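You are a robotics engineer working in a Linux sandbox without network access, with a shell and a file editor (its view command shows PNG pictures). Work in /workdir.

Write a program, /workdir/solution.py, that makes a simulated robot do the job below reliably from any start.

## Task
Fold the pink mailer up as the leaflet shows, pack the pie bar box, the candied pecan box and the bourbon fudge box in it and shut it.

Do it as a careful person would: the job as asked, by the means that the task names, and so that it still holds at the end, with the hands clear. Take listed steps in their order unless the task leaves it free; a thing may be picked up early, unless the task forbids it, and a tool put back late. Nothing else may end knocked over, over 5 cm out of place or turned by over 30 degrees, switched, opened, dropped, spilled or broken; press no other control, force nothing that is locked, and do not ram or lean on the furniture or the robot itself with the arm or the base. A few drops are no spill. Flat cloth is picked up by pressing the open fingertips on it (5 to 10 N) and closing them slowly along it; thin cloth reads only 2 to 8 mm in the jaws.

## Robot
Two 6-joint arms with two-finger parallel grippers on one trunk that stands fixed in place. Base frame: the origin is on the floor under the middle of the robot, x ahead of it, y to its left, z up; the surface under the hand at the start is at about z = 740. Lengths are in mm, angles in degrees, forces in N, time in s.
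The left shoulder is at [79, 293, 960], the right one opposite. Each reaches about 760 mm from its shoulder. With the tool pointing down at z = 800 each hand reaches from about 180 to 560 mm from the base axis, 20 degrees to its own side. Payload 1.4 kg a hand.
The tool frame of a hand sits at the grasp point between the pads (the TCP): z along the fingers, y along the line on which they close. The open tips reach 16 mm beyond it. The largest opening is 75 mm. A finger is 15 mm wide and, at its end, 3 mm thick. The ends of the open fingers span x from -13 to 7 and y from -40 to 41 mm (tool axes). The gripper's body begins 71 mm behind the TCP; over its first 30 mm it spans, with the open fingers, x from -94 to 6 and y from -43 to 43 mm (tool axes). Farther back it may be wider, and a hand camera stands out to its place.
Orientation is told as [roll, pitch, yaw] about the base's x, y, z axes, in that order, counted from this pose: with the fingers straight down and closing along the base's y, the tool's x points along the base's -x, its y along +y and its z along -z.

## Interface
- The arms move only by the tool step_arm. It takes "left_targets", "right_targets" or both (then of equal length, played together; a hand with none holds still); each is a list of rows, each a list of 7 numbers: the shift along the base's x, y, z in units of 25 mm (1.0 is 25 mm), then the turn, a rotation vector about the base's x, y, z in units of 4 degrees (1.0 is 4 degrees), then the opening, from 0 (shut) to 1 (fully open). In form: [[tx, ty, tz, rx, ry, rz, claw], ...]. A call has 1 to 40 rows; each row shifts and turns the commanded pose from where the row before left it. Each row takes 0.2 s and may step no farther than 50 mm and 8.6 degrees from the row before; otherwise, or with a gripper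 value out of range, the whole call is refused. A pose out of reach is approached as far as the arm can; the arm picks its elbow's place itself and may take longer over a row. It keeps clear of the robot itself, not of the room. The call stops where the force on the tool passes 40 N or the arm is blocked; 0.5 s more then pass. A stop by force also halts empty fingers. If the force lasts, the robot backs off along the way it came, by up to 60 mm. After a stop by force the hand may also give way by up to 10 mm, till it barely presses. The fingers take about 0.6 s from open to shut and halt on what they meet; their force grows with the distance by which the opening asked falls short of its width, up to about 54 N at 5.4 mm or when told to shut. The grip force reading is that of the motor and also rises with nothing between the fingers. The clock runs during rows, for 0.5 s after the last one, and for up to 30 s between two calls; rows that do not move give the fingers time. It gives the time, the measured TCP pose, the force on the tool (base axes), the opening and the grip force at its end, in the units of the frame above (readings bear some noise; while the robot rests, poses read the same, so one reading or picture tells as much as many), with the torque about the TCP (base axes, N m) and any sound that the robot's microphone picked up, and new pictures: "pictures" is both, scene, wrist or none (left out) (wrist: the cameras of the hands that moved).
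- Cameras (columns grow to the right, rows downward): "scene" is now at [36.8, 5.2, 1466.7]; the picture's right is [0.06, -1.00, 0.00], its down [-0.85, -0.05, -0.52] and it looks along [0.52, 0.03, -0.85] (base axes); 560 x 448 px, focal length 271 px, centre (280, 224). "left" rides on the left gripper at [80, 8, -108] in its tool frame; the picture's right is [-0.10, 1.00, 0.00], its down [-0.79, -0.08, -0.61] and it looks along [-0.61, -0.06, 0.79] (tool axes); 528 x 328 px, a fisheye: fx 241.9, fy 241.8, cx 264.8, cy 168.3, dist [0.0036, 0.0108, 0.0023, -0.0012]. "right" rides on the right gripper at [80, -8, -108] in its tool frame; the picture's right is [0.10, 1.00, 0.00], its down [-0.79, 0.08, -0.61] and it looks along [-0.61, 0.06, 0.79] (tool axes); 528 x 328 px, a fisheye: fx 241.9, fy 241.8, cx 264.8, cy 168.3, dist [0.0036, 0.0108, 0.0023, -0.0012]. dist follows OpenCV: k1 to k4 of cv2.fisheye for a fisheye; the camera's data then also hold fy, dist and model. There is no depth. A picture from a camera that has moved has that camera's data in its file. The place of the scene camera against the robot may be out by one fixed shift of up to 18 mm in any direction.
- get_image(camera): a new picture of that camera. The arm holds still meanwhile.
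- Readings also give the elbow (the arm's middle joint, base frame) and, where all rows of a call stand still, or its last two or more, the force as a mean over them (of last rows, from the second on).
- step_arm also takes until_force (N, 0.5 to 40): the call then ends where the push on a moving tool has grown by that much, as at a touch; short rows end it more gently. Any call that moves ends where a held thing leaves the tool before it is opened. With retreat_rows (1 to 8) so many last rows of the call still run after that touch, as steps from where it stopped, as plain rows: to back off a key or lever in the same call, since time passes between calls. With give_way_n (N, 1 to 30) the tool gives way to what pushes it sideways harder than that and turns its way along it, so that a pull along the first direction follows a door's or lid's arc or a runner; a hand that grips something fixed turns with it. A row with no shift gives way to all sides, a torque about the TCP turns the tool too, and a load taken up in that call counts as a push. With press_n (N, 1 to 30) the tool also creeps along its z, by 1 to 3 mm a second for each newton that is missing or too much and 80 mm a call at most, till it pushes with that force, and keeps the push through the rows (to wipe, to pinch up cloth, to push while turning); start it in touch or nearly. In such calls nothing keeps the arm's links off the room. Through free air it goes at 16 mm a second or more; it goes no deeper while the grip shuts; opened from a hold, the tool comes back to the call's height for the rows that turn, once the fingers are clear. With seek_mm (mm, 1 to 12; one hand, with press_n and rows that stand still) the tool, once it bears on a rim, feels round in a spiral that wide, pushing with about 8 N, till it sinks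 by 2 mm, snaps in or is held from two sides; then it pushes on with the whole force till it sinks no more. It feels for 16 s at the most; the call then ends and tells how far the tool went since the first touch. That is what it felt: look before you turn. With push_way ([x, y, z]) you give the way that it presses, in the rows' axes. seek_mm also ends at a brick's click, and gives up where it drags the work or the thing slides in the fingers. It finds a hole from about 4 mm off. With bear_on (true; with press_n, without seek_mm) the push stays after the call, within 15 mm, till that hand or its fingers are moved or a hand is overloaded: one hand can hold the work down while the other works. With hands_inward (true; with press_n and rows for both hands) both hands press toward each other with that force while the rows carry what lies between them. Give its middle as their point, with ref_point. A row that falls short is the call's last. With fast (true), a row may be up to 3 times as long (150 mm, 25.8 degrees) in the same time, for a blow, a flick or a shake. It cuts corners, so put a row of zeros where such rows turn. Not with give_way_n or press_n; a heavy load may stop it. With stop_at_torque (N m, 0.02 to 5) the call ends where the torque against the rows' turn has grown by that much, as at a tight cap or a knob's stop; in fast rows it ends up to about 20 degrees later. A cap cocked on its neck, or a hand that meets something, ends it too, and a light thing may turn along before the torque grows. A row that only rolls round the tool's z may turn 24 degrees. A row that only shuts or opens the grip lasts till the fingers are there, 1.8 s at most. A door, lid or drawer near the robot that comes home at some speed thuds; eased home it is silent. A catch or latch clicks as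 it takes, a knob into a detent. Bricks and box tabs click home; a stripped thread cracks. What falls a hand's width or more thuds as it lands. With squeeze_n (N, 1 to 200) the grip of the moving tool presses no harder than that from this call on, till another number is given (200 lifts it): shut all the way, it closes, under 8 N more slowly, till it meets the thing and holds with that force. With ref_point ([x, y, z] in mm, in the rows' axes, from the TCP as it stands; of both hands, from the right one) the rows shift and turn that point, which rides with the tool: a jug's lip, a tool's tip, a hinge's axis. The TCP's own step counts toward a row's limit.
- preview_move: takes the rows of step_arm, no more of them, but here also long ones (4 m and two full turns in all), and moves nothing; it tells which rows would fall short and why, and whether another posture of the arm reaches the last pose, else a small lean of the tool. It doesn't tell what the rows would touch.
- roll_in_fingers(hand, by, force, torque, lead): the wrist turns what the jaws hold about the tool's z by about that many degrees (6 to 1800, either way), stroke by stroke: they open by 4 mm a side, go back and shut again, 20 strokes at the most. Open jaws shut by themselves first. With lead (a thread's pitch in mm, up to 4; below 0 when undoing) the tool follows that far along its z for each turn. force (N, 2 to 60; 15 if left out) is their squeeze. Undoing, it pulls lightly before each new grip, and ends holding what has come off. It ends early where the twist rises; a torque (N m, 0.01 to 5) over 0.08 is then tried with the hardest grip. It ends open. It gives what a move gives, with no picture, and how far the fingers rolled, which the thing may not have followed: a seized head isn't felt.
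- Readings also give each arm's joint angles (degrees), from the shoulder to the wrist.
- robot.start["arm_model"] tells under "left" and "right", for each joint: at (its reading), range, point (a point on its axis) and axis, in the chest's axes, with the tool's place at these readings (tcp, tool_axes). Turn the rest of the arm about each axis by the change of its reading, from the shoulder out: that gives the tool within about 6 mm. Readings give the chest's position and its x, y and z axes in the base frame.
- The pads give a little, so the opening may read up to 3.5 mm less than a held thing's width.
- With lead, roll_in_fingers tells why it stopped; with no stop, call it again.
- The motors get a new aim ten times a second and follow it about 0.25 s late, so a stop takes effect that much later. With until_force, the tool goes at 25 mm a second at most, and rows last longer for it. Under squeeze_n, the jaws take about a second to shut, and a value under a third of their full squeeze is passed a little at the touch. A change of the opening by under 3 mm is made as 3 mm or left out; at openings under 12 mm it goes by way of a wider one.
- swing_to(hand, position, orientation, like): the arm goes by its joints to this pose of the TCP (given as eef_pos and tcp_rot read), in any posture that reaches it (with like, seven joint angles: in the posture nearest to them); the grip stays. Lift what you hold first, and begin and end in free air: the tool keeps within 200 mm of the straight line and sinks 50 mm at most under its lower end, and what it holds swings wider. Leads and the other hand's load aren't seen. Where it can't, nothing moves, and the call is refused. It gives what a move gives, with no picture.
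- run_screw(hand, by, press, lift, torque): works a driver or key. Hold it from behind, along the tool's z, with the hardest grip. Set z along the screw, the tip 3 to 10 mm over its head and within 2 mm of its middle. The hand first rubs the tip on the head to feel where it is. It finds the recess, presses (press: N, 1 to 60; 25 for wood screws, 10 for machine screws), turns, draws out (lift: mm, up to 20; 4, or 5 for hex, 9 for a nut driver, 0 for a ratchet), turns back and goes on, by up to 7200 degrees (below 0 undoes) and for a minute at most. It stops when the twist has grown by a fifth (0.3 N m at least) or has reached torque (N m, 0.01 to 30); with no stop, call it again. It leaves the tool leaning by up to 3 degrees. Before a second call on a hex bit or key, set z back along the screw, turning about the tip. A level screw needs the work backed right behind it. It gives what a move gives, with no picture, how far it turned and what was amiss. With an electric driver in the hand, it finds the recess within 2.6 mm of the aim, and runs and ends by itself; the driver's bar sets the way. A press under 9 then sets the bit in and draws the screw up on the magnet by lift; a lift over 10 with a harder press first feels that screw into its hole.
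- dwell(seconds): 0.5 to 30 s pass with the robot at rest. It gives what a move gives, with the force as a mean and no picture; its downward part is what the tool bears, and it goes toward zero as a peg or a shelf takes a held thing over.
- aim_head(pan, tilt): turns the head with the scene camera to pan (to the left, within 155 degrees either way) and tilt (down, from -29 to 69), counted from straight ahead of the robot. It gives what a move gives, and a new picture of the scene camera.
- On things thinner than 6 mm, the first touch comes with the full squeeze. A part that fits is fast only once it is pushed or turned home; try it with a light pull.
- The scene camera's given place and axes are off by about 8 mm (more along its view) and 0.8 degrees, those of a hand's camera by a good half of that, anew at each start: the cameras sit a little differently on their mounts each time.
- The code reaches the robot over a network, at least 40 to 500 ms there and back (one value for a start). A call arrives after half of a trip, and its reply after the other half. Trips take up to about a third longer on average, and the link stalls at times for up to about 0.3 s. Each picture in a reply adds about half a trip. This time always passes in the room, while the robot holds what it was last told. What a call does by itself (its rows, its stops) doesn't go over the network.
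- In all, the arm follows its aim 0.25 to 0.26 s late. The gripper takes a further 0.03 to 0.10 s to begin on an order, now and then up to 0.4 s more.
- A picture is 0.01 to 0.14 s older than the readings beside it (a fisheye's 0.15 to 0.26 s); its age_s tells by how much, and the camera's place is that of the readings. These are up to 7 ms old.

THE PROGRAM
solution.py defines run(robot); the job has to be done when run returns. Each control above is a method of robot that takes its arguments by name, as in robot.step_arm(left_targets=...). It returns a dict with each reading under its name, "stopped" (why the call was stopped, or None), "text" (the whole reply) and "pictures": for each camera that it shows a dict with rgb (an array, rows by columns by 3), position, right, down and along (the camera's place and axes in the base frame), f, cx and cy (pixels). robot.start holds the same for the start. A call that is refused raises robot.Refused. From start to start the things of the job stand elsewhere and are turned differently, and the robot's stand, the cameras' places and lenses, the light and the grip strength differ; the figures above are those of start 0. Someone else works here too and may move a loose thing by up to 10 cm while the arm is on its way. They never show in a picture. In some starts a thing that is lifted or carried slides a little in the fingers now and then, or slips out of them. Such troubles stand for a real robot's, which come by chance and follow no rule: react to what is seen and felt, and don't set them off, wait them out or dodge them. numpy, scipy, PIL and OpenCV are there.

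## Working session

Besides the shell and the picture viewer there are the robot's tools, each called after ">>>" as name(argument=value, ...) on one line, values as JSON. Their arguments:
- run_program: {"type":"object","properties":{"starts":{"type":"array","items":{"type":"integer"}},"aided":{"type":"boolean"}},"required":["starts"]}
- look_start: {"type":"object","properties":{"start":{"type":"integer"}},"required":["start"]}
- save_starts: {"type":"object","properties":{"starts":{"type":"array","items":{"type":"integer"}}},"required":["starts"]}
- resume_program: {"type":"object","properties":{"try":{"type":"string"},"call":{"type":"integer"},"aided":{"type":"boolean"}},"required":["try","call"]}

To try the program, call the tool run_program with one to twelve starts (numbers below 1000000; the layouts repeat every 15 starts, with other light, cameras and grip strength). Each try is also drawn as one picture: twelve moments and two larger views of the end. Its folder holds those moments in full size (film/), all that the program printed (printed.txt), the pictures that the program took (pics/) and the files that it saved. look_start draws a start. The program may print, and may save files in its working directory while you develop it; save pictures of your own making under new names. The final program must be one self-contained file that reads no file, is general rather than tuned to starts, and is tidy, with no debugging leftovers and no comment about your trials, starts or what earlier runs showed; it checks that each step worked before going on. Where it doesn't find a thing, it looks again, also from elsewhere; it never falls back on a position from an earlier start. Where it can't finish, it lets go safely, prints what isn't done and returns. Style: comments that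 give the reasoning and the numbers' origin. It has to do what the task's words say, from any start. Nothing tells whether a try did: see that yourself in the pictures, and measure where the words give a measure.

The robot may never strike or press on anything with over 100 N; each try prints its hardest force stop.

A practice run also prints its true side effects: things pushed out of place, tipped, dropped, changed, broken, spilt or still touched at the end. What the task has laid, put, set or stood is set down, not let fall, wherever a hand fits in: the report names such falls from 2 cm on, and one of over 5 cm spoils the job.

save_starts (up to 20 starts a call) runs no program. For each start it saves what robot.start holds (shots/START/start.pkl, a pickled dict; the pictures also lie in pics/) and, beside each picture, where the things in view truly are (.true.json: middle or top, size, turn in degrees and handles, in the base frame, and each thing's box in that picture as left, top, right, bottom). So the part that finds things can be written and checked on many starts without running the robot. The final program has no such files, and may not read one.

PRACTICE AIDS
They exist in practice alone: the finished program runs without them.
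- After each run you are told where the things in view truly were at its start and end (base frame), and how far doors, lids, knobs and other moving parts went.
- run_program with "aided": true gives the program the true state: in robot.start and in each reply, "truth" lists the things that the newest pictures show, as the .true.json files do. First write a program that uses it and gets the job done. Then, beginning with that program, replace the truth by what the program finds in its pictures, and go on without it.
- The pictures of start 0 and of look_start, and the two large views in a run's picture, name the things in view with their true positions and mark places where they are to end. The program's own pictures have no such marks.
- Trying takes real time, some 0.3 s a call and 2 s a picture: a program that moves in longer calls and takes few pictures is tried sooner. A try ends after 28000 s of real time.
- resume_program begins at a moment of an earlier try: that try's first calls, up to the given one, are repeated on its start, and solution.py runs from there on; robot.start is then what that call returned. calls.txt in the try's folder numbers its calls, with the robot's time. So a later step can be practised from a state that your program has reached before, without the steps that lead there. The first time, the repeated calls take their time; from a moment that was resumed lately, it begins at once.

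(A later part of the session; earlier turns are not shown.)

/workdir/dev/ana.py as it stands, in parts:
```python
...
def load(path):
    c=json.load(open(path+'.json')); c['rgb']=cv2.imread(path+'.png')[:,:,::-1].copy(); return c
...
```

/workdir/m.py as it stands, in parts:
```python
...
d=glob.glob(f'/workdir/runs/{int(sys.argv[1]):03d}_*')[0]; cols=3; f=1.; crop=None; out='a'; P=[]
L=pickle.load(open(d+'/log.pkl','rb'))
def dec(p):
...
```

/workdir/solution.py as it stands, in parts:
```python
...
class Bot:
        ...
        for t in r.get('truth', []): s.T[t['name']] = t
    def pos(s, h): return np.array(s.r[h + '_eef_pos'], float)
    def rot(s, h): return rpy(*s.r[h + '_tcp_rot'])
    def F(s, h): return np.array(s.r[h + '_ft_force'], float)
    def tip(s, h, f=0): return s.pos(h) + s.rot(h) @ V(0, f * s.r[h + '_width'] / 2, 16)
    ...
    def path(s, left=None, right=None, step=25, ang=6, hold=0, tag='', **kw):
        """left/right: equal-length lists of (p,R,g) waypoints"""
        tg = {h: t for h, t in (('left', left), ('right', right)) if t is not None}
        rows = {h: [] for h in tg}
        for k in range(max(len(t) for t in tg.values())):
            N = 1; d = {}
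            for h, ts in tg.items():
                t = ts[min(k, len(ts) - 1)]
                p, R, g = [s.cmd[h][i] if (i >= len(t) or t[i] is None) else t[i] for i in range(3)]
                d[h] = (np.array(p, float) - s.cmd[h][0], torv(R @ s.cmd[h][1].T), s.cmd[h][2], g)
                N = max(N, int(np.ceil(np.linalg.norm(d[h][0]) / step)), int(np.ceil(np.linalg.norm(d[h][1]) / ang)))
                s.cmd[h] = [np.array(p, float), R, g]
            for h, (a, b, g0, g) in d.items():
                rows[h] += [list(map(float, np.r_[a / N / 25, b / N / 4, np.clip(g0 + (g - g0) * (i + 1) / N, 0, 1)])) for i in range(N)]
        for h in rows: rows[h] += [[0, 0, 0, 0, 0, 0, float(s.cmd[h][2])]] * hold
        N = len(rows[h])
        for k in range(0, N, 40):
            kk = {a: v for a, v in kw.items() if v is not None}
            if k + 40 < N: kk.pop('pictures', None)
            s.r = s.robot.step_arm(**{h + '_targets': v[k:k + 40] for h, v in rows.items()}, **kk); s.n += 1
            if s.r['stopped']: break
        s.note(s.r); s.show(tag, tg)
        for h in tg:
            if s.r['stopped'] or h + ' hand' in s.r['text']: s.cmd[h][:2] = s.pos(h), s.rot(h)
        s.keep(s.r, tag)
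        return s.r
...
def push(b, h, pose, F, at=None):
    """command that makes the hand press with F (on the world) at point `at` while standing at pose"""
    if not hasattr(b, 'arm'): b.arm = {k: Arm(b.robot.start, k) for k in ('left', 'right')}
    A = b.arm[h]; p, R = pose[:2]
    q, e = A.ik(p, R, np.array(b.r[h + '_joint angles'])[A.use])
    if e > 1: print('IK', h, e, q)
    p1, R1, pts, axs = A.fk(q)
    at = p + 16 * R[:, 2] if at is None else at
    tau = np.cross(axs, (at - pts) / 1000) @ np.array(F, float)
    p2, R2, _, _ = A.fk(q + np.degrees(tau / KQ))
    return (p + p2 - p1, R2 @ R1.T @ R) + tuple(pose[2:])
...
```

View /workdir/tmp/a.png

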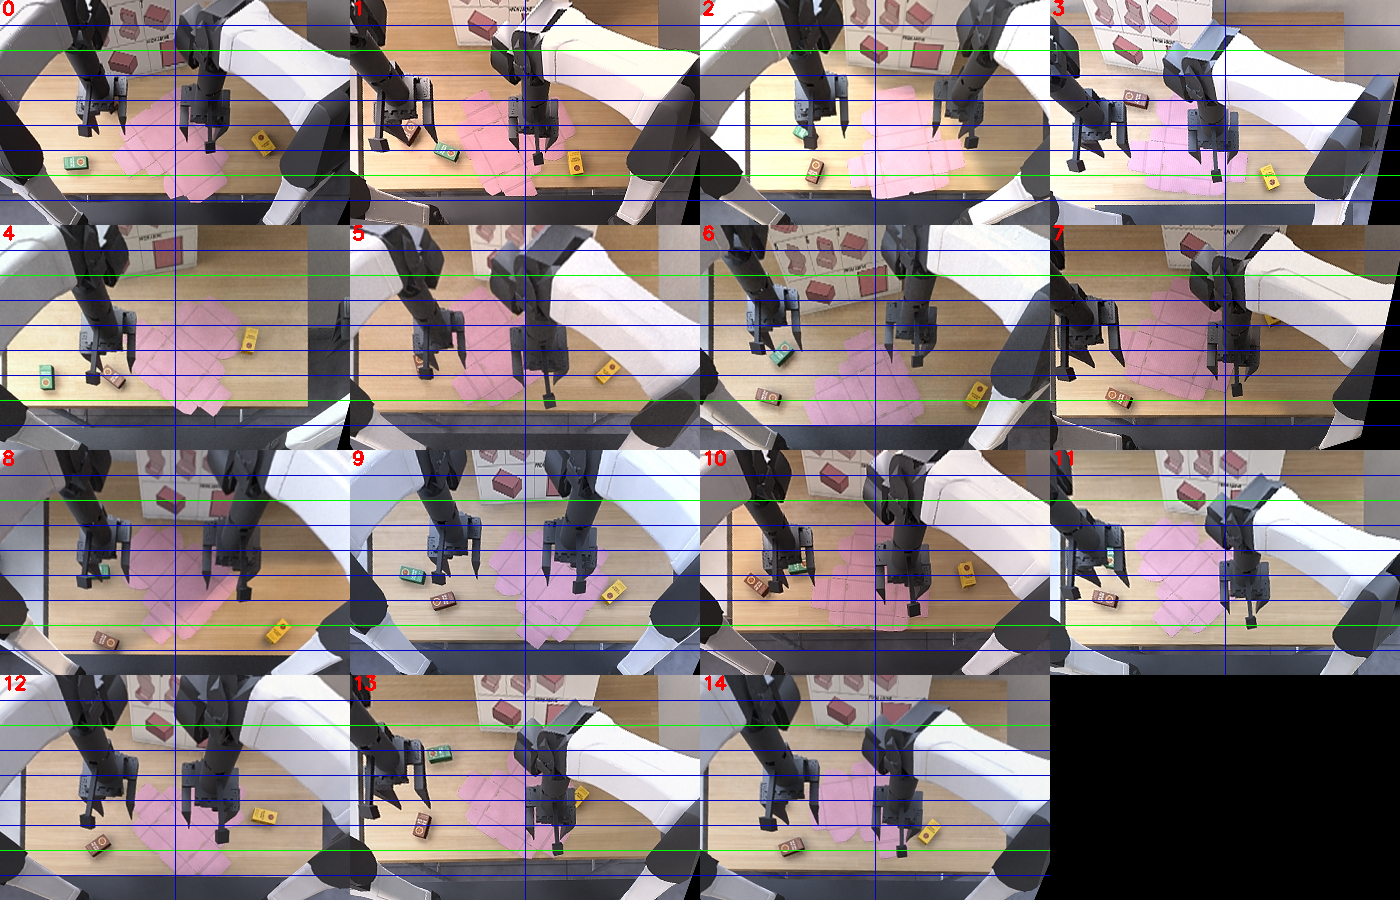

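```bash
cd /workdir
cat > dev/core.py <<'E'
import numpy as np, cv2, pickle
from scipy.spatial.transform import Rotation as Rot
np.set_printoptions(precision=1, suppress=True, linewidth=200)
def V(*a): return np.array(a, float)
def unit(v): return np.asarray(v, float) / np.linalg.norm(v)
def rv(v): return cv2.Rodrigues(np.radians(np.asarray(v, float)))[0]
def torv(R): return np.degrees(Rot.from_matrix(R).as_rotvec())
def cos(a): return np.cos(np.radians(a))
def sin(a): return np.sin(np.radians(a))
R0 = np.diag([-1., 1., -1.]); UP = V(0, 0, 1)
def rpy(r, p, y): return Rot.from_euler('xyz', [r, p, y], degrees=True).as_matrix() @ R0
def torpy(R): return Rot.from_matrix(R @ R0).as_euler('xyz', degrees=True)
SIDE = {'left': 1, 'right': -1}; HAND = {1: 'left', -1: 'right'}
TIP = V(1, 0, 16); TABLE = 740.; CARD = 2.6
KQ = V(300, 350, 400, 13, 15, 9)

def _panels():
    P = {'base': (None, None, None, [(-64, -103), (64, -103), (64, 103), (-64, 103)]),
         'F': ('base', (-64, 0), (-1, 0), [(-64, -100), (-64, 100), (-127, 100), (-127, 12), (-119, 7), (-117, 0), (-119, -7), (-127, -12), (-127, -100)]),
         'B': ('base', (64, 0), (1, 0), [(64, -100), (127, -100), (127, 100), (64, 100)]),
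         'lid': ('B', (127, 0), (1, 0), [(127, -93), (251, -93), (251, 93), (127, 93)]),
         'tuck': ('lid', (251, 0), (1, 0), [(251, -87), (290, -87), (303, -78), (308, -62), (308, 62), (303, 78), (290, 87), (251, 87)])}
    for s, n in ((1, 'L'), (-1, 'R')):
        m = lambda pts: [(x, s * y) for x, y in pts]
        ear = [(66, 100), (125, 100), (122, 133), (110, 158), (66, 158)]
        P[n + 'fe'] = ('F', (0, s * 100), (0, s), m([(-x, y) for x, y in ear]))
        P[n + 'be'] = ('B', (0, s * 100), (0, s), m(ear))
        P[n + 'wing'] = ('lid', (0, s * 92), (0, s), m([(128, 92), (248, 92), (227, 146), (190, 146), (175, 142), (155, 130), (138, 113)]))
        P[n + 'out'] = ('base', (0, s * 103), (0, s), m([(-64, 103), (64, 103), (64, 166), (-64, 166)]))
        P[n + 'top'] = (n + 'out', (0, s * 166), (0, s), m([(-62, 166), (62, 166), (62, 173), (-62, 173)]))
        P[n + 'in'] = (n + 'top', (0, s * 173), (0, s), m([(-60, 173), (60, 173), (58, 233), (-58, 233)]))
    return P
PANELS = _panels()
class Box:
    def __init__(s, x=0, y=0, yaw=0):
        s.pose = V(x, y, yaw); s.ang = {k: 0. for k in PANELS if k != 'base'}
    @property
    def Z(s): return rv([0, 0, s.pose[2]])
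    def W(s, *p): return V(s.pose[0], s.pose[1], TABLE) + s.Z @ V(*p).reshape(3)
    def local(s, p): return s.Z.T @ (p - s.W(0, 0, 0))
    def frames(s, ang=None):
        ang = {**s.ang, **(ang or {})}; T = {}
        for k, (par, h, d, _) in PANELS.items():
            if par is None: T[k] = (np.eye(3), V(0, 0, CARD / 2)); continue
            R, t = T[par]; Q = rv(V(d[1], -d[0], 0) * ang[k]); h = V(*h, 0)
            T[k] = (R @ Q, t + R @ (h - Q @ h))
        return T
    def at(s, k, x, y, z=0., **ang):
        R, t = s.frames(ang)[k]; return R @ V(x, y, z) + t

class Arm:
    def __init__(s, start, h):
        m = start['arm_model'][h]; use = [i for i, r in enumerate(m['range']) if r[1] > r[0]]
        s.use = use
        C = np.array(start['chest axes'], float).T; o = np.array(start['chest position'], float)
        s.q0 = np.array(m['at'])[use]; s.lim = np.array(m['range'])[use]
        s.pt = np.array(m['point'])[use] @ C.T + o
        s.ax = np.array(m['axis'])[use] @ C.T; s.ax /= np.linalg.norm(s.ax, axis=1, keepdims=True)
        s.p0 = C @ m['tcp'] + o; s.R0 = Rot.from_matrix(C @ np.array(m['tool_axes']).T).as_matrix()
    def fk(s, q):
        R = np.eye(3); t = np.zeros(3); pts = []; axs = []
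        for a, p, d in zip(s.ax, s.pt, np.radians(q - s.q0)):
            pts.append(R @ p + t); axs.append(R @ a)
            Q = cv2.Rodrigues(a * d)[0]
            t = t + R @ (p - Q @ p); R = R @ Q
        return R @ s.p0 + t, R @ s.R0, np.array(pts), np.array(axs)
    def ik(s, p, R, q):
        q = np.array(q, float)
        for _ in range(40):
            pp, RR, pts, axs = s.fk(q)
            e = np.r_[p - pp, 200 * cv2.Rodrigues(R @ RR.T)[0].ravel()]
            if np.linalg.norm(e) < .05: break
            J = np.vstack([np.cross(axs, pp - pts).T, 200 * axs.T])
            d = np.degrees(np.linalg.solve(J.T @ J + 25 * np.eye(6), J.T @ e))
            q = np.clip(q + d * min(1, 20 / abs(d).max()), s.lim[:, 0], s.lim[:, 1])
        return q, np.linalg.norm(e)

class Way:
    """tip point p (base frame), tool axes R, opening w (mm), finger f (0: between), force F on the work"""
    def __init__(s, p, R, w=0., f=0, F=(0, 0, 0)):
        s.p = np.array(p, float); s.R = R; s.w = w; s.f = f; s.F = np.array(F, float)
    def tcp(s): return s.p - s.R @ (TIP + V(0, s.f * s.w / 2, 0))
    def but(s, d=(0, 0, 0), **kw):
        o = Way(s.p + d, s.R, s.w, s.f, s.F); o.__dict__.update(kw); o.F = np.array(o.F, float); return o

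SHORT = {'lid': 'lid', 'tuck flap': 'tuck', 'front wall': 'F', 'back wall': 'B'}
for sd in ('left', 'right'):
    for a, b_ in (('inner wall', 'in'), ('wall top', 'top'), ('outer wall', 'out'), ('lid wing', 'wing'), ('back ear', 'be'), ('front ear', 'fe')): SHORT[sd + ' ' + a] = sd[0].upper() + b_
class Bot:
    def __init__(s, robot):
        s.robot = robot; s.r = robot.start; s.log = []; s.n = 0; s.T = {}; s.box = Box(); s.dry = hasattr(robot, 'dry')
        s.arm = {h: Arm(robot.start, h) for h in SIDE}
        s.cmd = {h: [s.pos(h), s.rot(h), float(np.clip(s.r[h + '_width'], 0, 75))] for h in SIDE}
        s.note(s.r, True)
        if s.dry: robot.bot = s
    def note(s, r, first=False):
        if s.dry and not first: return
        for t in r.get('truth', []):
            s.T[t['name']] = t
            if t['name'] == 'pink mailer': s.box.pose = V(*t['centre'][:2], (t['yaw'] + 270) % 360 - 180)
            if 'now' in t: s.box.ang[SHORT[t['name'][12:]]] = t['now']
    def expect(s, pose=None, **ang):
        if s.dry:
            s.box.ang.update(ang)
            if pose is not None: s.box.pose = V(*pose)
    def pos(s, h): return np.array(s.r[h + '_eef_pos'], float)
    def rot(s, h): return rpy(*s.r[h + '_tcp_rot'])
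    def F(s, h): return np.array(s.r[h + '_ft_force'], float)
    def q(s, h): return np.array(s.r[h + '_joint angles'], float)[s.arm[h].use]
    def tip(s, h, f=0): return s.pos(h) + s.rot(h) @ (TIP + V(0, f * s.r[h + '_width'] / 2, 0))
    def here(s, h): return Way(s.tip(h), s.rot(h), s.cmd[h][2])
    def way(s, p, R, w=0., f=0, F=(0, 0, 0)):
        Z = s.box.Z; return Way(s.box.W(p), Z @ R, w, f, Z @ V(*F))
    def tr(s):
        o = ''
        for t in s.r.get('truth', []):
            if t['name'] == 'pink mailer': o += f"M{t['centre'][0]:.0f},{t['centre'][1]:.0f},{t['yaw']+90:.0f}" + (f",t{t['tilt']}" if t['tilt'] else '') + ' '
        return o + ' '.join(sorted(f"{SHORT[t['name'][12:]]}={t['now']:.0f}" for t in s.r.get('truth', []) if 'now' in t and abs(t['now']) > 1.5))
    def show(s, tag, hands):
        o = f"{s.n} {tag} "
        f = lambda v: ','.join(f'{x:.0f}' for x in v)
        if not s.dry:
            for h in hands: o += f"{h[0]}[{f(s.box.local(s.tip(h)))}]F[{f(s.F(h))}] "
            o += s.tr()
        print(o, *[l[:130] for l in s.r['text'].split('\n') if ' hand' in l or 'sound' in l or 'heard' in l or 'click' in l])
    def command(s, h, w, q):
        A = s.arm[h]; p, R = w.tcp(), w.R
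        if not w.F.any(): return p, R, q
        q, e = A.ik(p, R, q)
        p1, R1, pts, axs = A.fk(q)
        tau = np.cross(axs, (w.p - pts) / 1000) @ w.F
        p2, R2, _, _ = A.fk(q + np.degrees(tau / KQ))
        return p + p2 - p1, R2 @ R1.T @ R, q
    def go(s, tag='', step=25, ang=6, hold=0, quiet=False, **kw):
        tg = {h: (t if isinstance(t, list) else [t]) for h in SIDE if (t := kw.pop(h, None)) is not None}
        kw = {a: v for a, v in kw.items() if v is not None}
        rows = {h: [] for h in tg}; q = {h: s.q(h) for h in tg}
        for k in range(max(len(t) for t in tg.values())):
            N = 1; d = {}
            for h, ts in tg.items():
                w = ts[min(k, len(ts) - 1)]
                p, R, q[h] = s.command(h, w, q[h])
                d[h] = (p - s.cmd[h][0], torv(R @ s.cmd[h][1].T), s.cmd[h][2], w.w)
                N = max(N, int(np.ceil(np.linalg.norm(d[h][0]) / step)), int(np.ceil(np.linalg.norm(d[h][1]) / ang)))
                s.cmd[h] = [p, R, w.w]
            for h, (a, b, g0, g) in d.items():
                rows[h] += [list(map(float, np.r_[a / N / 25, b / N / 4, np.clip((g0 + (g - g0) * (i + 1) / N) / 75, 0, 1)])) for i in range(N)]
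        for h in rows: rows[h] += [[0, 0, 0, 0, 0, 0, float(s.cmd[h][2] / 75)]] * hold
        N = len(rows[h])
        for k in range(0, N, 40):
            kk = dict(kw)
            if k + 40 < N: kk.pop('pictures', None)
            s.r = s.robot.step_arm(**{h + '_targets': v[k:k + 40] for h, v in rows.items()}, **kk); s.n += 1
            if s.r['stopped'] or 'out of reach' in s.r['text']: break
        s.note(s.r)
        bad = s.r['stopped'] or 'out of reach' in s.r['text']
        if bad or not quiet: s.show(tag, tg)
        if bad:
            for h in tg: s.cmd[h][:2] = s.pos(h), s.rot(h)
        s.keep(s.r, tag)
        return not bad
    def pic(s, cam, tag=''):
        r = s.robot.get_image(camera=cam); s.n += 1; s.keep(r, tag); s.note(r); return r
    def keep(s, r, tag):
        d = dict(r); d['n'] = s.n; d['tag'] = tag; s.log.append(d)
    def save(s):
        if not s.dry: pickle.dump(s.log, open('log.pkl', 'wb'))
E
cat > dev/dry.py <<'E'
# dry run: python3 dev/dry.py START [log.pkl call]  -- ideal arms, reports reach, arm-arm, plate and card clearance
import sys, pickle, numpy as np, cv2
from scipy.spatial import cKDTree
ns = {}; exec(open('solution.py').read(), ns)
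V, rv, rpy, torpy, Arm, PANELS = (ns[k] for k in 'V rv rpy torpy Arm PANELS'.split())
def boxpts(lo, hi, st=8):
    g = np.stack(np.meshgrid(*[np.linspace(a, b, max(2, int((b - a) / st) + 1)) for a, b in zip(lo, hi)], indexing='ij'), -1).reshape(-1, 3)
    return g[((g == lo) | (g == hi)).any(1)]
def cyl(a, b, r, st=9):
    a, b = V(*a), V(*b); d = (b - a) / np.linalg.norm(b - a); e = np.cross(d, [.3, .5, .8]); e /= np.linalg.norm(e); f = np.cross(d, e)
    t = np.linspace(0, 2 * np.pi, int(2 * np.pi * r / st), endpoint=False)
    ring = r * (np.cos(t)[:, None] * e + np.sin(t)[:, None] * f)
    return np.vstack([p + ring for p in np.linspace(a, b, max(2, int(np.linalg.norm(b - a) / st)))])
def finger(d0, d1):
    o = []
    for d in np.arange(d0, d1, 3.5):
        th = np.interp(d, [0, 25, 50, 70], [2, 12, 25, 27]); x0 = np.interp(d, [0, 50, 68], [-5, -55, -94])
        o += [(x, y, 16 - d) for x in np.linspace(x0, 8, int((8 - x0) / 4) + 2) for y in (0, th)] + [(x, y, 16 - d) for x in (x0, 8) for y in np.linspace(0, th, int(th / 4) + 2)]
    return np.array(o)
FT, FM = finger(0, 18), finger(18, 70); CAR = boxpts((-94, 0, -66), (10, 27, -54), 5)
BODY = np.vstack([boxpts((-94, -43, -86), (10, 43, -56), 5), cyl((-44, 0, -86), (-44, 0, -190), 30, 5)])
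def parts(h, A, q, w):
    p, R, pts, axs = A.fk(q); cy = 8 if h == 'left' else -8
    two = lambda P: np.vstack([P + (0, w / 2, 0), P * (1, -1, 1) - (0, w / 2, 0)])
    o = {'tip': two(FT), 'finger': two(FM), 'body': np.vstack([two(CAR), BODY]), 'cam': np.vstack([boxpts((70, cy - 14, -136), (102, cy + 14, -106), 5), cyl((-14, 0, -124), (75, cy, -122), 5, 5)])}
    o = {k: v @ R.T + p for k, v in o.items()}
    a = axs[4] * np.sign(axs[4] @ (pts[4] - pts[3])); c = pts[4] - a * ((pts[4] - pts[3]) @ a)
    o['wrist'] = np.vstack([cyl(c + 35 * a, c + 100 * a, 32), cyl(pts[3] - 40 * axs[3], pts[3] + 40 * axs[3], 36), cyl(pts[3], c + 50 * a, 25)])
    o['arm'] = cyl(pts[2], pts[3], 38, 14)
    return o
def panel_dist(box, P):
    out = {}; L = (P - box.W(0, 0, 0)) @ box.Z
    for k, (R, t) in box.frames().items():
        Q = (L - t) @ R; near = abs(Q[:, 2]) < 12
        if not near.any(): continue
        Q = Q[near]; poly = np.array(PANELS[k][3], float); a = poly; b = np.roll(poly, -1, 0); e = b - a
        u = np.clip(((Q[:, None, :2] - a) * e).sum(-1) / (e * e).sum(-1), 0, 1); d = np.linalg.norm(Q[:, None, :2] - a - u[..., None] * e, axis=-1).min(1)
        y = Q[:, None, 1]; cr = ((a[:, 1] > y) != (b[:, 1] > y)) & (Q[:, None, 0] < a[:, 0] + (y - a[:, 1]) / (e[:, 1] + 1e-9) * e[:, 0])
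        d[cr.sum(1) % 2 == 1] = 0; out[k] = np.hypot(d, Q[:, 2]).min()
    return out
class Fake:
    dry = True
    class Refused(Exception): pass
    def __init__(s, st):
        s.start = st; s.r = dict(st); s.A = {h: Arm(st, h) for h in ('left', 'right')}; s.t = 0
        s.c = {h: [V(*st[h + '_eef_pos']), rpy(*st[h + '_tcp_rot']), np.array(st[h + '_joint angles'])[s.A[h].use], st[h + '_width']] for h in s.A}
    def step_arm(s, **kw):
        rows = {h: kw[h + '_targets'] for h in s.A if h + '_targets' in kw}; msg = {}
        def rep(k, v, i):
            if k not in msg or v < msg[k][0]: msg[k] = (v, i)
        n = len(next(iter(rows.values()))); s.t += .2 * n + .8
        for i in range(n):
            for h, r in rows.items():
                c = s.c[h]; r = np.array(r[i]); assert np.linalg.norm(r[:3]) <= 2 and np.linalg.norm(r[3:6]) <= 2.15
                c[0] = c[0] + 25 * r[:3]; c[1] = rv(4 * r[3:6]) @ c[1]; c[3] = 75 * r[6]; c[2], e = s.A[h].ik(c[0], c[1], c[2])
                if e > 1: rep(h[0] + ' REACH', -e, f'{i} q={c[2].round()}')
                m = np.minimum(c[2] - s.A[h].lim[:, 0], s.A[h].lim[:, 1] - c[2]) - V(0, 0, 15, 0, 0, 0)
                if m.min() < 5: rep(f'{h[0]} lim{m.argmin()}', m.min(), i)
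            P = {h: parts(h, s.A[h], s.c[h][2], s.c[h][3]) for h in s.A}
            al = {h: np.vstack(list(P[h].values()))[::3] for h in P}
            d = cKDTree(al['left']).query(al['right'], distance_upper_bound=40)[0].min()
            if d < 30: rep('ARMS', d, i)
            for h in rows:
                Q = al[h]; d = np.linalg.norm(np.maximum(0, np.c_[Q[:, 0] - 160, abs(Q[:, 1]) - 400, abs(Q[:, 2] - 870) - 25]), axis=1).min()
                if d < 20: rep(h[0] + ' PLATE', d, i)
                for k, Q in P[h].items():
                    if k != 'tip':
                        if k != 'finger' and Q[:, 2].min() < 750: rep(f'{h[0]} {k}-table', Q[:, 2].min() - 740, i)
                    if hasattr(s.bot, 'box') and not getattr(s.bot, 'blind', 0):
                        for pn, d in panel_dist(s.bot.box, Q).items():
                            if d < (3 if k in ('tip', 'finger') else 8) and not (k == 'tip' and Q[:, 2].min() < 747) and pn not in getattr(s.bot, 'touching', ()): rep(f'{h[0]} {k}-{pn}', d, i)
        if msg: print('      !', '; '.join(f'{k} {v:.0f}@{i}' for k, (v, i) in msg.items()), f'/{n}')
        r = dict(s.r); r['text'] = ''; r['stopped'] = None
        for h in s.A:
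            p, R, q, w = s.c[h]; r[h + '_eef_pos'] = p; r[h + '_tcp_rot'] = torpy(R); r[h + '_width'] = w; r[h + '_joint angles'] = np.insert(q, 2, 0); r[h + '_ft_force'] = V(0, 0, 0)
        s.r = r; return r
    def get_image(s, camera): return {'pictures': {}}
    def dwell(s, seconds): return s.r
    def aim_head(s, **k): return s.r
if __name__ == '__main__':
    import json
    st = pickle.load(open(f'shots/{sys.argv[1]}/start.pkl', 'rb'))
    st['truth'] = json.load(open(f'shots/{sys.argv[1]}/pics/000_scene.true.json'))['things']
    if len(sys.argv) > 2:
        import glob
        for r in pickle.load(open(glob.glob(f'runs/{int(sys.argv[2]):03d}_*')[0] + '/log.pkl', 'rb')):
            if r['n'] <= int(sys.argv[3]) and 'left_eef_pos' in r:
                tr = {t['name']: t for t in st['truth'] + r.get('truth', [])}; st.update(r); st['truth'] = list(tr.values())
    f = Fake(st); ns['run'](f); print('time', round(f.t))
E
cat > dev/ops.py <<'E'
def lean(s, tilt, fwd=0, yaw=0):
    """tool of hand s leaning out to its own side by tilt, pointing ahead by fwd; yaw>0 turns it inward"""
    return rv([-s * tilt, -fwd, 0]) @ rv([0, 0, -s * yaw]) @ R0

def drag(b, s, at, goal):
    h = HAND[s]; p0 = b.box.pose.copy(); turn = (goal[2] - p0[2] + 180) % 360 - 180
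    R = rv([0, 0, -s * 30 - turn / 2]) @ R0; p = b.box.W(*at, CARD)
    b.go('over', quiet=True, **{h: Way(p + 30 * UP, R, 70)})
    ways = [Way(p, R, 70, F=(0, 0, -10))]
    b.go('press', step=8, hold=1, **{h: ways})
    for t in np.linspace(0, 1, 7)[1:]:
        m = Box(*(p0 + t * V(goal[0] - p0[0], goal[1] - p0[1], turn)))
        ways.append(Way(m.W(*at, CARD), rv([0, 0, t * turn]) @ R, 70, F=(0, 0, -10)))
    b.go('drag', step=10, ang=4, hold=2, **{h: ways}); b.expect(goal)
    b.go('up', step=10, **{h: ways[-1].but(30 * UP, F=(0, 0, 0))})

def hold(b, s, x, y, R, N=16, w=0):
    h = HAND[s]
    b.go('hold over', quiet=True, **{h: b.way((x, y, 35), R, w)})
    b.go('hold', step=8, quiet=True, **{h: b.way((x, y, CARD), R, w, F=(0, 0, -N))})

def edge_lift(b, s, edge, out, r, R, f, top=75, pics=None):
    """edge: point on the flap's edge (X, Y); out: direction hinge->edge"""
    h = HAND[s]; e = V(*edge, 0); o = V(*out, 0); w = 16
    b.go('edge over', quiet=True, **{h: b.way(e + 9 * o + 15 * UP, R, w, f)})
    b.go('edge touch', step=6, hold=1, quiet=True, **{h: b.way(e + 9 * o, R, w, f, F=(0, 0, -6))})
    z0 = b.tip(h, f)[2] + .15 * b.F(h)[2] - TABLE if not b.dry else 0
    b.go('edge push', step=3, hold=1, **{h: [b.way(e + 9 * o + (z0 - 1) * UP, R, w, f), b.way(e + (z0 - 1) * UP, R, w, f, F=-10 * o)]})
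    e = e + o * ((b.box.local(b.tip(h, f)) - e) @ o if not b.dry else 0) + z0 * UP
    def A(t):
        d = o * cos(t) + UP * sin(t); n = UP * cos(t) - o * sin(t)
        return b.way(e - r * o + r * d, R, w, f, F=-d * np.interp(t, [25, 45], [10, 7]) + n * min(2, t / 8))
    b.go('edge lift', step=5, hold=1, pictures=pics, **{h: [A(t) for t in np.linspace(0, top, 14)[1:]]})
    last = A(top)
    b.go('edge off', step=10, **{h: [last.but(8 * UP, F=(0, 0, 0)), last.but(b.box.Z @ (20 * UP + 10 * o), F=(0, 0, 0))]})
E
cat > dev/e7.py <<'E'
def run(robot):
    b = Bot(robot)
    b.go('aside', left=Way((330, 280, 880), lean(1, 15)), right=Way((330, -280, 880), lean(-1, 15)), pictures='scene')
    drag(b, 1, (30, 20), (335, 0, 0))
    hold(b, 1, 170, -10, lean(1, 30, 10))
    b.go('', right=b.way((190, -200, 50), lean(-1, 12, 8)), quiet=True)
    edge_lift(b, -1, (205, -146), (0, -1), 54, lean(-1, 12, 8), -1, 80, 'wrist'); b.expect(Rwing=40)
    b.go('', left=b.way((170, 0, 40), lean(1, 30, 10)), quiet=True)
    hold(b, 1, -10, 70, lean(1, 35, 15), 18)
    R = lean(-1, 58)
    b.go('', right=[b.way((200, -190, 60), lean(-1, 30)), b.way((200, -170, 4), R)], quiet=True)
    b.touching = ('Rwing', 'lid', 'B')
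    b.go('pin', right=b.way((200, -112, 4), R), step=8, pictures='both')
    def C(t): return b.way(b.box.at('lid', 200, np.interp(t, [0, 8, 25], [-112, -100, -70]), -4, B=t, lid=0) + 3 * UP * (t < 5), R)
    for a, z in ((0, 25), (25, 60), (60, 110)):
        b.go(f'crank{z}', right=[C(t) for t in np.linspace(a, z, 7)[1:]], step=12, pictures='both')
    b.go('', left=[b.way((-10, 80, 25), lean(1, 35, 15)), b.way((-10, 230, 60), lean(1, 35, 15))], quiet=True)
    for a, z in ((110, 140), (140, 160), (160, 174)):
        b.go(f'crank{z}', right=[C(t) for t in np.linspace(a, z, 5)[1:]], step=12, hold=1, pictures='both')
    b.go(f'back', right=[C(t) for t in np.linspace(174, 65, 12)[1:]], step=20, hold=1, pictures='both')
    b.save()
E
cat dev/core.py dev/ops.py dev/e7.py > solution.py; time python3 dev/dry.py 10
```

```text
1 aside 
3 press 
4 drag 
5 up 
      ! l finger-lid 0@7 /8
11 edge push 
12 edge lift 
13 edge off 
      ! l PLATE 19@6; l finger-Lout 0@7; l finger-base 0@7 /8
      ! r body-table 6@8 /9
      ! r body-table 6@0 /8
18 pin 
19 crank25 
20 crank60 
21 crank110 
      ! l finger-Lout 3@0 /10
23 crank140 
      ! r PLATE 12@3 /5
24 crank160 
      ! r PLATE 4@3 /5
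25 crank174 
      ! r PLATE 6@0 /23
26 back 
time 69
real	0m5.953s
user	0m5.704s
sys	0m0.315s
```

```bash
cd /workdir && ls && cat dev/core.py
```

```text
dev
m.py
pics
runs
shots
solution.py
start0
tmp
import numpy as np, cv2, pickle
from scipy.spatial.transform import Rotation as Rot
np.set_printoptions(precision=1, suppress=True, linewidth=200)
def V(*a): return np.array(a, float)
def unit(v): return np.asarray(v, float) / np.linalg.norm(v)
def rv(v): return cv2.Rodrigues(np.radians(np.asarray(v, float)))[0]
def torv(R): return np.degrees(Rot.from_matrix(R).as_rotvec())
def cos(a): return np.cos(np.radians(a))
def sin(a): return np.sin(np.radians(a))
R0 = np.diag([-1., 1., -1.]); UP = V(0, 0, 1)
def rpy(r, p, y): return Rot.from_euler('xyz', [r, p, y], degrees=True).as_matrix() @ R0
def torpy(R): return Rot.from_matrix(R @ R0).as_euler('xyz', degrees=True)
SIDE = {'left': 1, 'right': -1}; HAND = {1: 'left', -1: 'right'}
TIP = V(1, 0, 16); TABLE = 740.; CARD = 2.6
KQ = V(300, 350, 400, 13, 15, 9)

def _panels():
    P = {'base': (None, None, None, [(-64, -103), (64, -103), (64, 103), (-64, 103)]),
         'F': ('base', (-64, 0), (-1, 0), [(-64, -100), (-64, 100), (-127, 100), (-127, 12), (-119, 7), (-117, 0), (-119, -7), (-127, -12), (-127, -100)]),
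         'B': ('base', (64, 0), (1, 0), [(64, -100), (127, -100), (127, 100), (64, 100)]),
         'lid': ('B', (127, 0), (1, 0), [(127, -93), (251, -93), (251, 93), (127, 93)]),
         'tuck': ('lid', (251, 0), (1, 0), [(251, -87), (290, -87), (303, -78), (308, -62), (308, 62), (303, 78), (290, 87), (251, 87)])}
    for s, n in ((1, 'L'), (-1, 'R')):
        m = lambda pts: [(x, s * y) for x, y in pts]
        ear = [(66, 100), (125, 100), (122, 133), (110, 158), (66, 158)]
        P[n + 'fe'] = ('F', (0, s * 100), (0, s), m([(-x, y) for x, y in ear]))
        P[n + 'be'] = ('B', (0, s * 100), (0, s), m(ear))
        P[n + 'wing'] = ('lid', (0, s * 92), (0, s), m([(128, 92), (248, 92), (227, 146), (190, 146), (175, 142), (155, 130), (138, 113)]))
        P[n + 'out'] = ('base', (0, s * 103), (0, s), m([(-64, 103), (64, 103), (64, 166), (-64, 166)]))
        P[n + 'top'] = (n + 'out', (0, s * 166), (0, s), m([(-62, 166), (62, 166), (62, 173), (-62, 173)]))
        P[n + 'in'] = (n + 'top', (0, s * 173), (0, s), m([(-60, 173), (60, 173), (58, 233), (-58, 233)]))
    return P
PANELS = _panels()
class Box:
    def __init__(s, x=0, y=0, yaw=0):
        s.pose = V(x, y, yaw); s.ang = {k: 0. for k in PANELS if k != 'base'}
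    @property
    def Z(s): return rv([0, 0, s.pose[2]])
    def W(s, *p): return V(s.pose[0], s.pose[1], TABLE) + s.Z @ V(*p).reshape(3)
    def local(s, p): return s.Z.T @ (p - s.W(0, 0, 0))
    def frames(s, ang=None):
        ang = {**s.ang, **(ang or {})}; T = {}
        for k, (par, h, d, _) in PANELS.items():
            if par is None: T[k] = (np.eye(3), V(0, 0, CARD / 2)); continue
            R, t = T[par]; Q = rv(V(d[1], -d[0], 0) * ang[k]); h = V(*h, 0)
            T[k] = (R @ Q, t + R @ (h - Q @ h))
        return T
    def at(s, k, x, y, z=0., **ang):
        R, t = s.frames(ang)[k]; return R @ V(x, y, z) + t

class Arm:
    def __init__(s, start, h):
        m = start['arm_model'][h]; use = [i for i, r in enumerate(m['range']) if r[1] > r[0]]
        s.use = use
        C = np.array(start['chest axes'], float).T; o = np.array(start['chest position'], float)
        s.q0 = np.array(m['at'])[use]; s.lim = np.array(m['range'])[use]
        s.pt = np.array(m['point'])[use] @ C.T + o
        s.ax = np.array(m['axis'])[use] @ C.T; s.ax /= np.linalg.norm(s.ax, axis=1, keepdims=True)
        s.p0 = C @ m['tcp'] + o; s.R0 = Rot.from_matrix(C @ np.array(m['tool_axes']).T).as_matrix()
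    def fk(s, q):
        R = np.eye(3); t = np.zeros(3); pts = []; axs = []
        for a, p, d in zip(s.ax, s.pt, np.radians(q - s.q0)):
            pts.append(R @ p + t); axs.append(R @ a)
            Q = cv2.Rodrigues(a * d)[0]
            t = t + R @ (p - Q @ p); R = R @ Q
        return R @ s.p0 + t, R @ s.R0, np.array(pts), np.array(axs)
    def ik(s, p, R, q):
        q = np.array(q, float)
        for _ in range(40):
            pp, RR, pts, axs = s.fk(q)
            e = np.r_[p - pp, 200 * cv2.Rodrigues(R @ RR.T)[0].ravel()]
            if np.linalg.norm(e) < .05: break
            J = np.vstack([np.cross(axs, pp - pts).T, 200 * axs.T])
            d = np.degrees(np.linalg.solve(J.T @ J + 25 * np.eye(6), J.T @ e))
            q = np.clip(q + d * min(1, 20 / abs(d).max()), s.lim[:, 0], s.lim[:, 1])
        return q, np.linalg.norm(e)

class Way:
    """tip point p (base frame), tool axes R, opening w (mm), finger f (0: between), force F on the work"""
    def __init__(s, p, R, w=0., f=0, F=(0, 0, 0)):
        s.p = np.array(p, float); s.R = R; s.w = w; s.f = f; s.F = np.array(F, float)
    def tcp(s): return s.p - s.R @ (TIP + V(0, s.f * s.w / 2, 0))
    def but(s, d=(0, 0, 0), **kw):
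        o = Way(s.p + d, s.R, s.w, s.f, s.F); o.__dict__.update(kw); o.F = np.array(o.F, float); return o

SHORT = {'lid': 'lid', 'tuck flap': 'tuck', 'front wall': 'F', 'back wall': 'B'}
for sd in ('left', 'right'):
    for a, b_ in (('inner wall', 'in'), ('wall top', 'top'), ('outer wall', 'out'), ('lid wing', 'wing'), ('back ear', 'be'), ('front ear', 'fe')): SHORT[sd + ' ' + a] = sd[0].upper() + b_
class Bot:
    def __init__(s, robot):
        s.robot = robot; s.r = robot.start; s.log = []; s.n = 0; s.T = {}; s.box = Box(); s.dry = hasattr(robot, 'dry')
        s.arm = {h: Arm(robot.start, h) for h in SIDE}
        s.cmd = {h: [s.pos(h), s.rot(h), float(np.clip(s.r[h + '_width'], 0, 75))] for h in SIDE}
        s.note(s.r, True)
        if s.dry: robot.bot = s
    def note(s, r, first=False):
        if s.dry and not first: return
        for t in r.get('truth', []):
            s.T[t['name']] = t
            if t['name'] == 'pink mailer': s.box.pose = V(*t['centre'][:2], (t['yaw'] + 270) % 360 - 180)
            if 'now' in t: s.box.ang[SHORT[t['name'][12:]]] = t['now']
    def expect(s, pose=None, **ang):
        if s.dry:
            s.box.ang.update(ang)
            if pose is not None: s.box.pose = V(*pose)
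    def pos(s, h): return np.array(s.r[h + '_eef_pos'], float)
    def rot(s, h): return rpy(*s.r[h + '_tcp_rot'])
    def F(s, h): return np.array(s.r[h + '_ft_force'], float)
    def q(s, h): return np.array(s.r[h + '_joint angles'], float)[s.arm[h].use]
    def tip(s, h, f=0): return s.pos(h) + s.rot(h) @ (TIP + V(0, f * s.r[h + '_width'] / 2, 0))
    def here(s, h): return Way(s.tip(h), s.rot(h), s.cmd[h][2])
    def way(s, p, R, w=0., f=0, F=(0, 0, 0)):
        Z = s.box.Z; return Way(s.box.W(p), Z @ R, w, f, Z @ V(*F))
    def tr(s):
        o = ''
        for t in s.r.get('truth', []):
            if t['name'] == 'pink mailer': o += f"M{t['centre'][0]:.0f},{t['centre'][1]:.0f},{t['yaw']+90:.0f}" + (f",t{t['tilt']}" if t['tilt'] else '') + ' '
        return o + ' '.join(sorted(f"{SHORT[t['name'][12:]]}={t['now']:.0f}" for t in s.r.get('truth', []) if 'now' in t and abs(t['now']) > 1.5))
    def show(s, tag, hands):
        o = f"{s.n} {tag} "
        f = lambda v: ','.join(f'{x:.0f}' for x in v)
        if not s.dry:
            for h in hands: o += f"{h[0]}[{f(s.box.local(s.tip(h)))}]F[{f(s.F(h))}] "
            o += s.tr()
        print(o, *[l[:130] for l in s.r['text'].split('\n') if ' hand' in l or 'sound' in l or 'heard' in l or 'click' in l])
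    def command(s, h, w, q):
        A = s.arm[h]; p, R = w.tcp(), w.R
        if not w.F.any(): return p, R, q
        q, e = A.ik(p, R, q)
        p1, R1, pts, axs = A.fk(q)
        tau = np.cross(axs, (w.p - pts) / 1000) @ w.F
        p2, R2, _, _ = A.fk(q + np.degrees(tau / KQ))
        return p + p2 - p1, R2 @ R1.T @ R, q
    def go(s, tag='', step=25, ang=6, hold=0, quiet=False, **kw):
        tg = {h: (t if isinstance(t, list) else [t]) for h in SIDE if (t := kw.pop(h, None)) is not None}
        kw = {a: v for a, v in kw.items() if v is not None}
        rows = {h: [] for h in tg}; q = {h: s.q(h) for h in tg}
        for k in range(max(len(t) for t in tg.values())):
            N = 1; d = {}
            for h, ts in tg.items():
                w = ts[min(k, len(ts) - 1)]
                p, R, q[h] = s.command(h, w, q[h])
                d[h] = (p - s.cmd[h][0], torv(R @ s.cmd[h][1].T), s.cmd[h][2], w.w)
                N = max(N, int(np.ceil(np.linalg.norm(d[h][0]) / step)), int(np.ceil(np.linalg.norm(d[h][1]) / ang)))
                s.cmd[h] = [p, R, w.w]
            for h, (a, b, g0, g) in d.items():
                rows[h] += [list(map(float, np.r_[a / N / 25, b / N / 4, np.clip((g0 + (g - g0) * (i + 1) / N) / 75, 0, 1)])) for i in range(N)]
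        for h in rows: rows[h] += [[0, 0, 0, 0, 0, 0, float(s.cmd[h][2] / 75)]] * hold
        N = len(rows[h])
        for k in range(0, N, 40):
            kk = dict(kw)
            if k + 40 < N: kk.pop('pictures', None)
            s.r = s.robot.step_arm(**{h + '_targets': v[k:k + 40] for h, v in rows.items()}, **kk); s.n += 1
            if s.r['stopped'] or 'out of reach' in s.r['text']: break
        s.note(s.r)
        bad = s.r['stopped'] or 'out of reach' in s.r['text']
        if bad or not quiet: s.show(tag, tg)
        if bad:
            for h in tg: s.cmd[h][:2] = s.pos(h), s.rot(h)
        s.keep(s.r, tag)
        return not bad
    def pic(s, cam, tag=''):
        r = s.robot.get_image(camera=cam); s.n += 1; s.keep(r, tag); s.note(r); return r
    def keep(s, r, tag):
        d = dict(r); d['n'] = s.n; d['tag'] = tag; s.log.append(d)
    def save(s):
        if not s.dry: pickle.dump(s.log, open('log.pkl', 'wb'))
```

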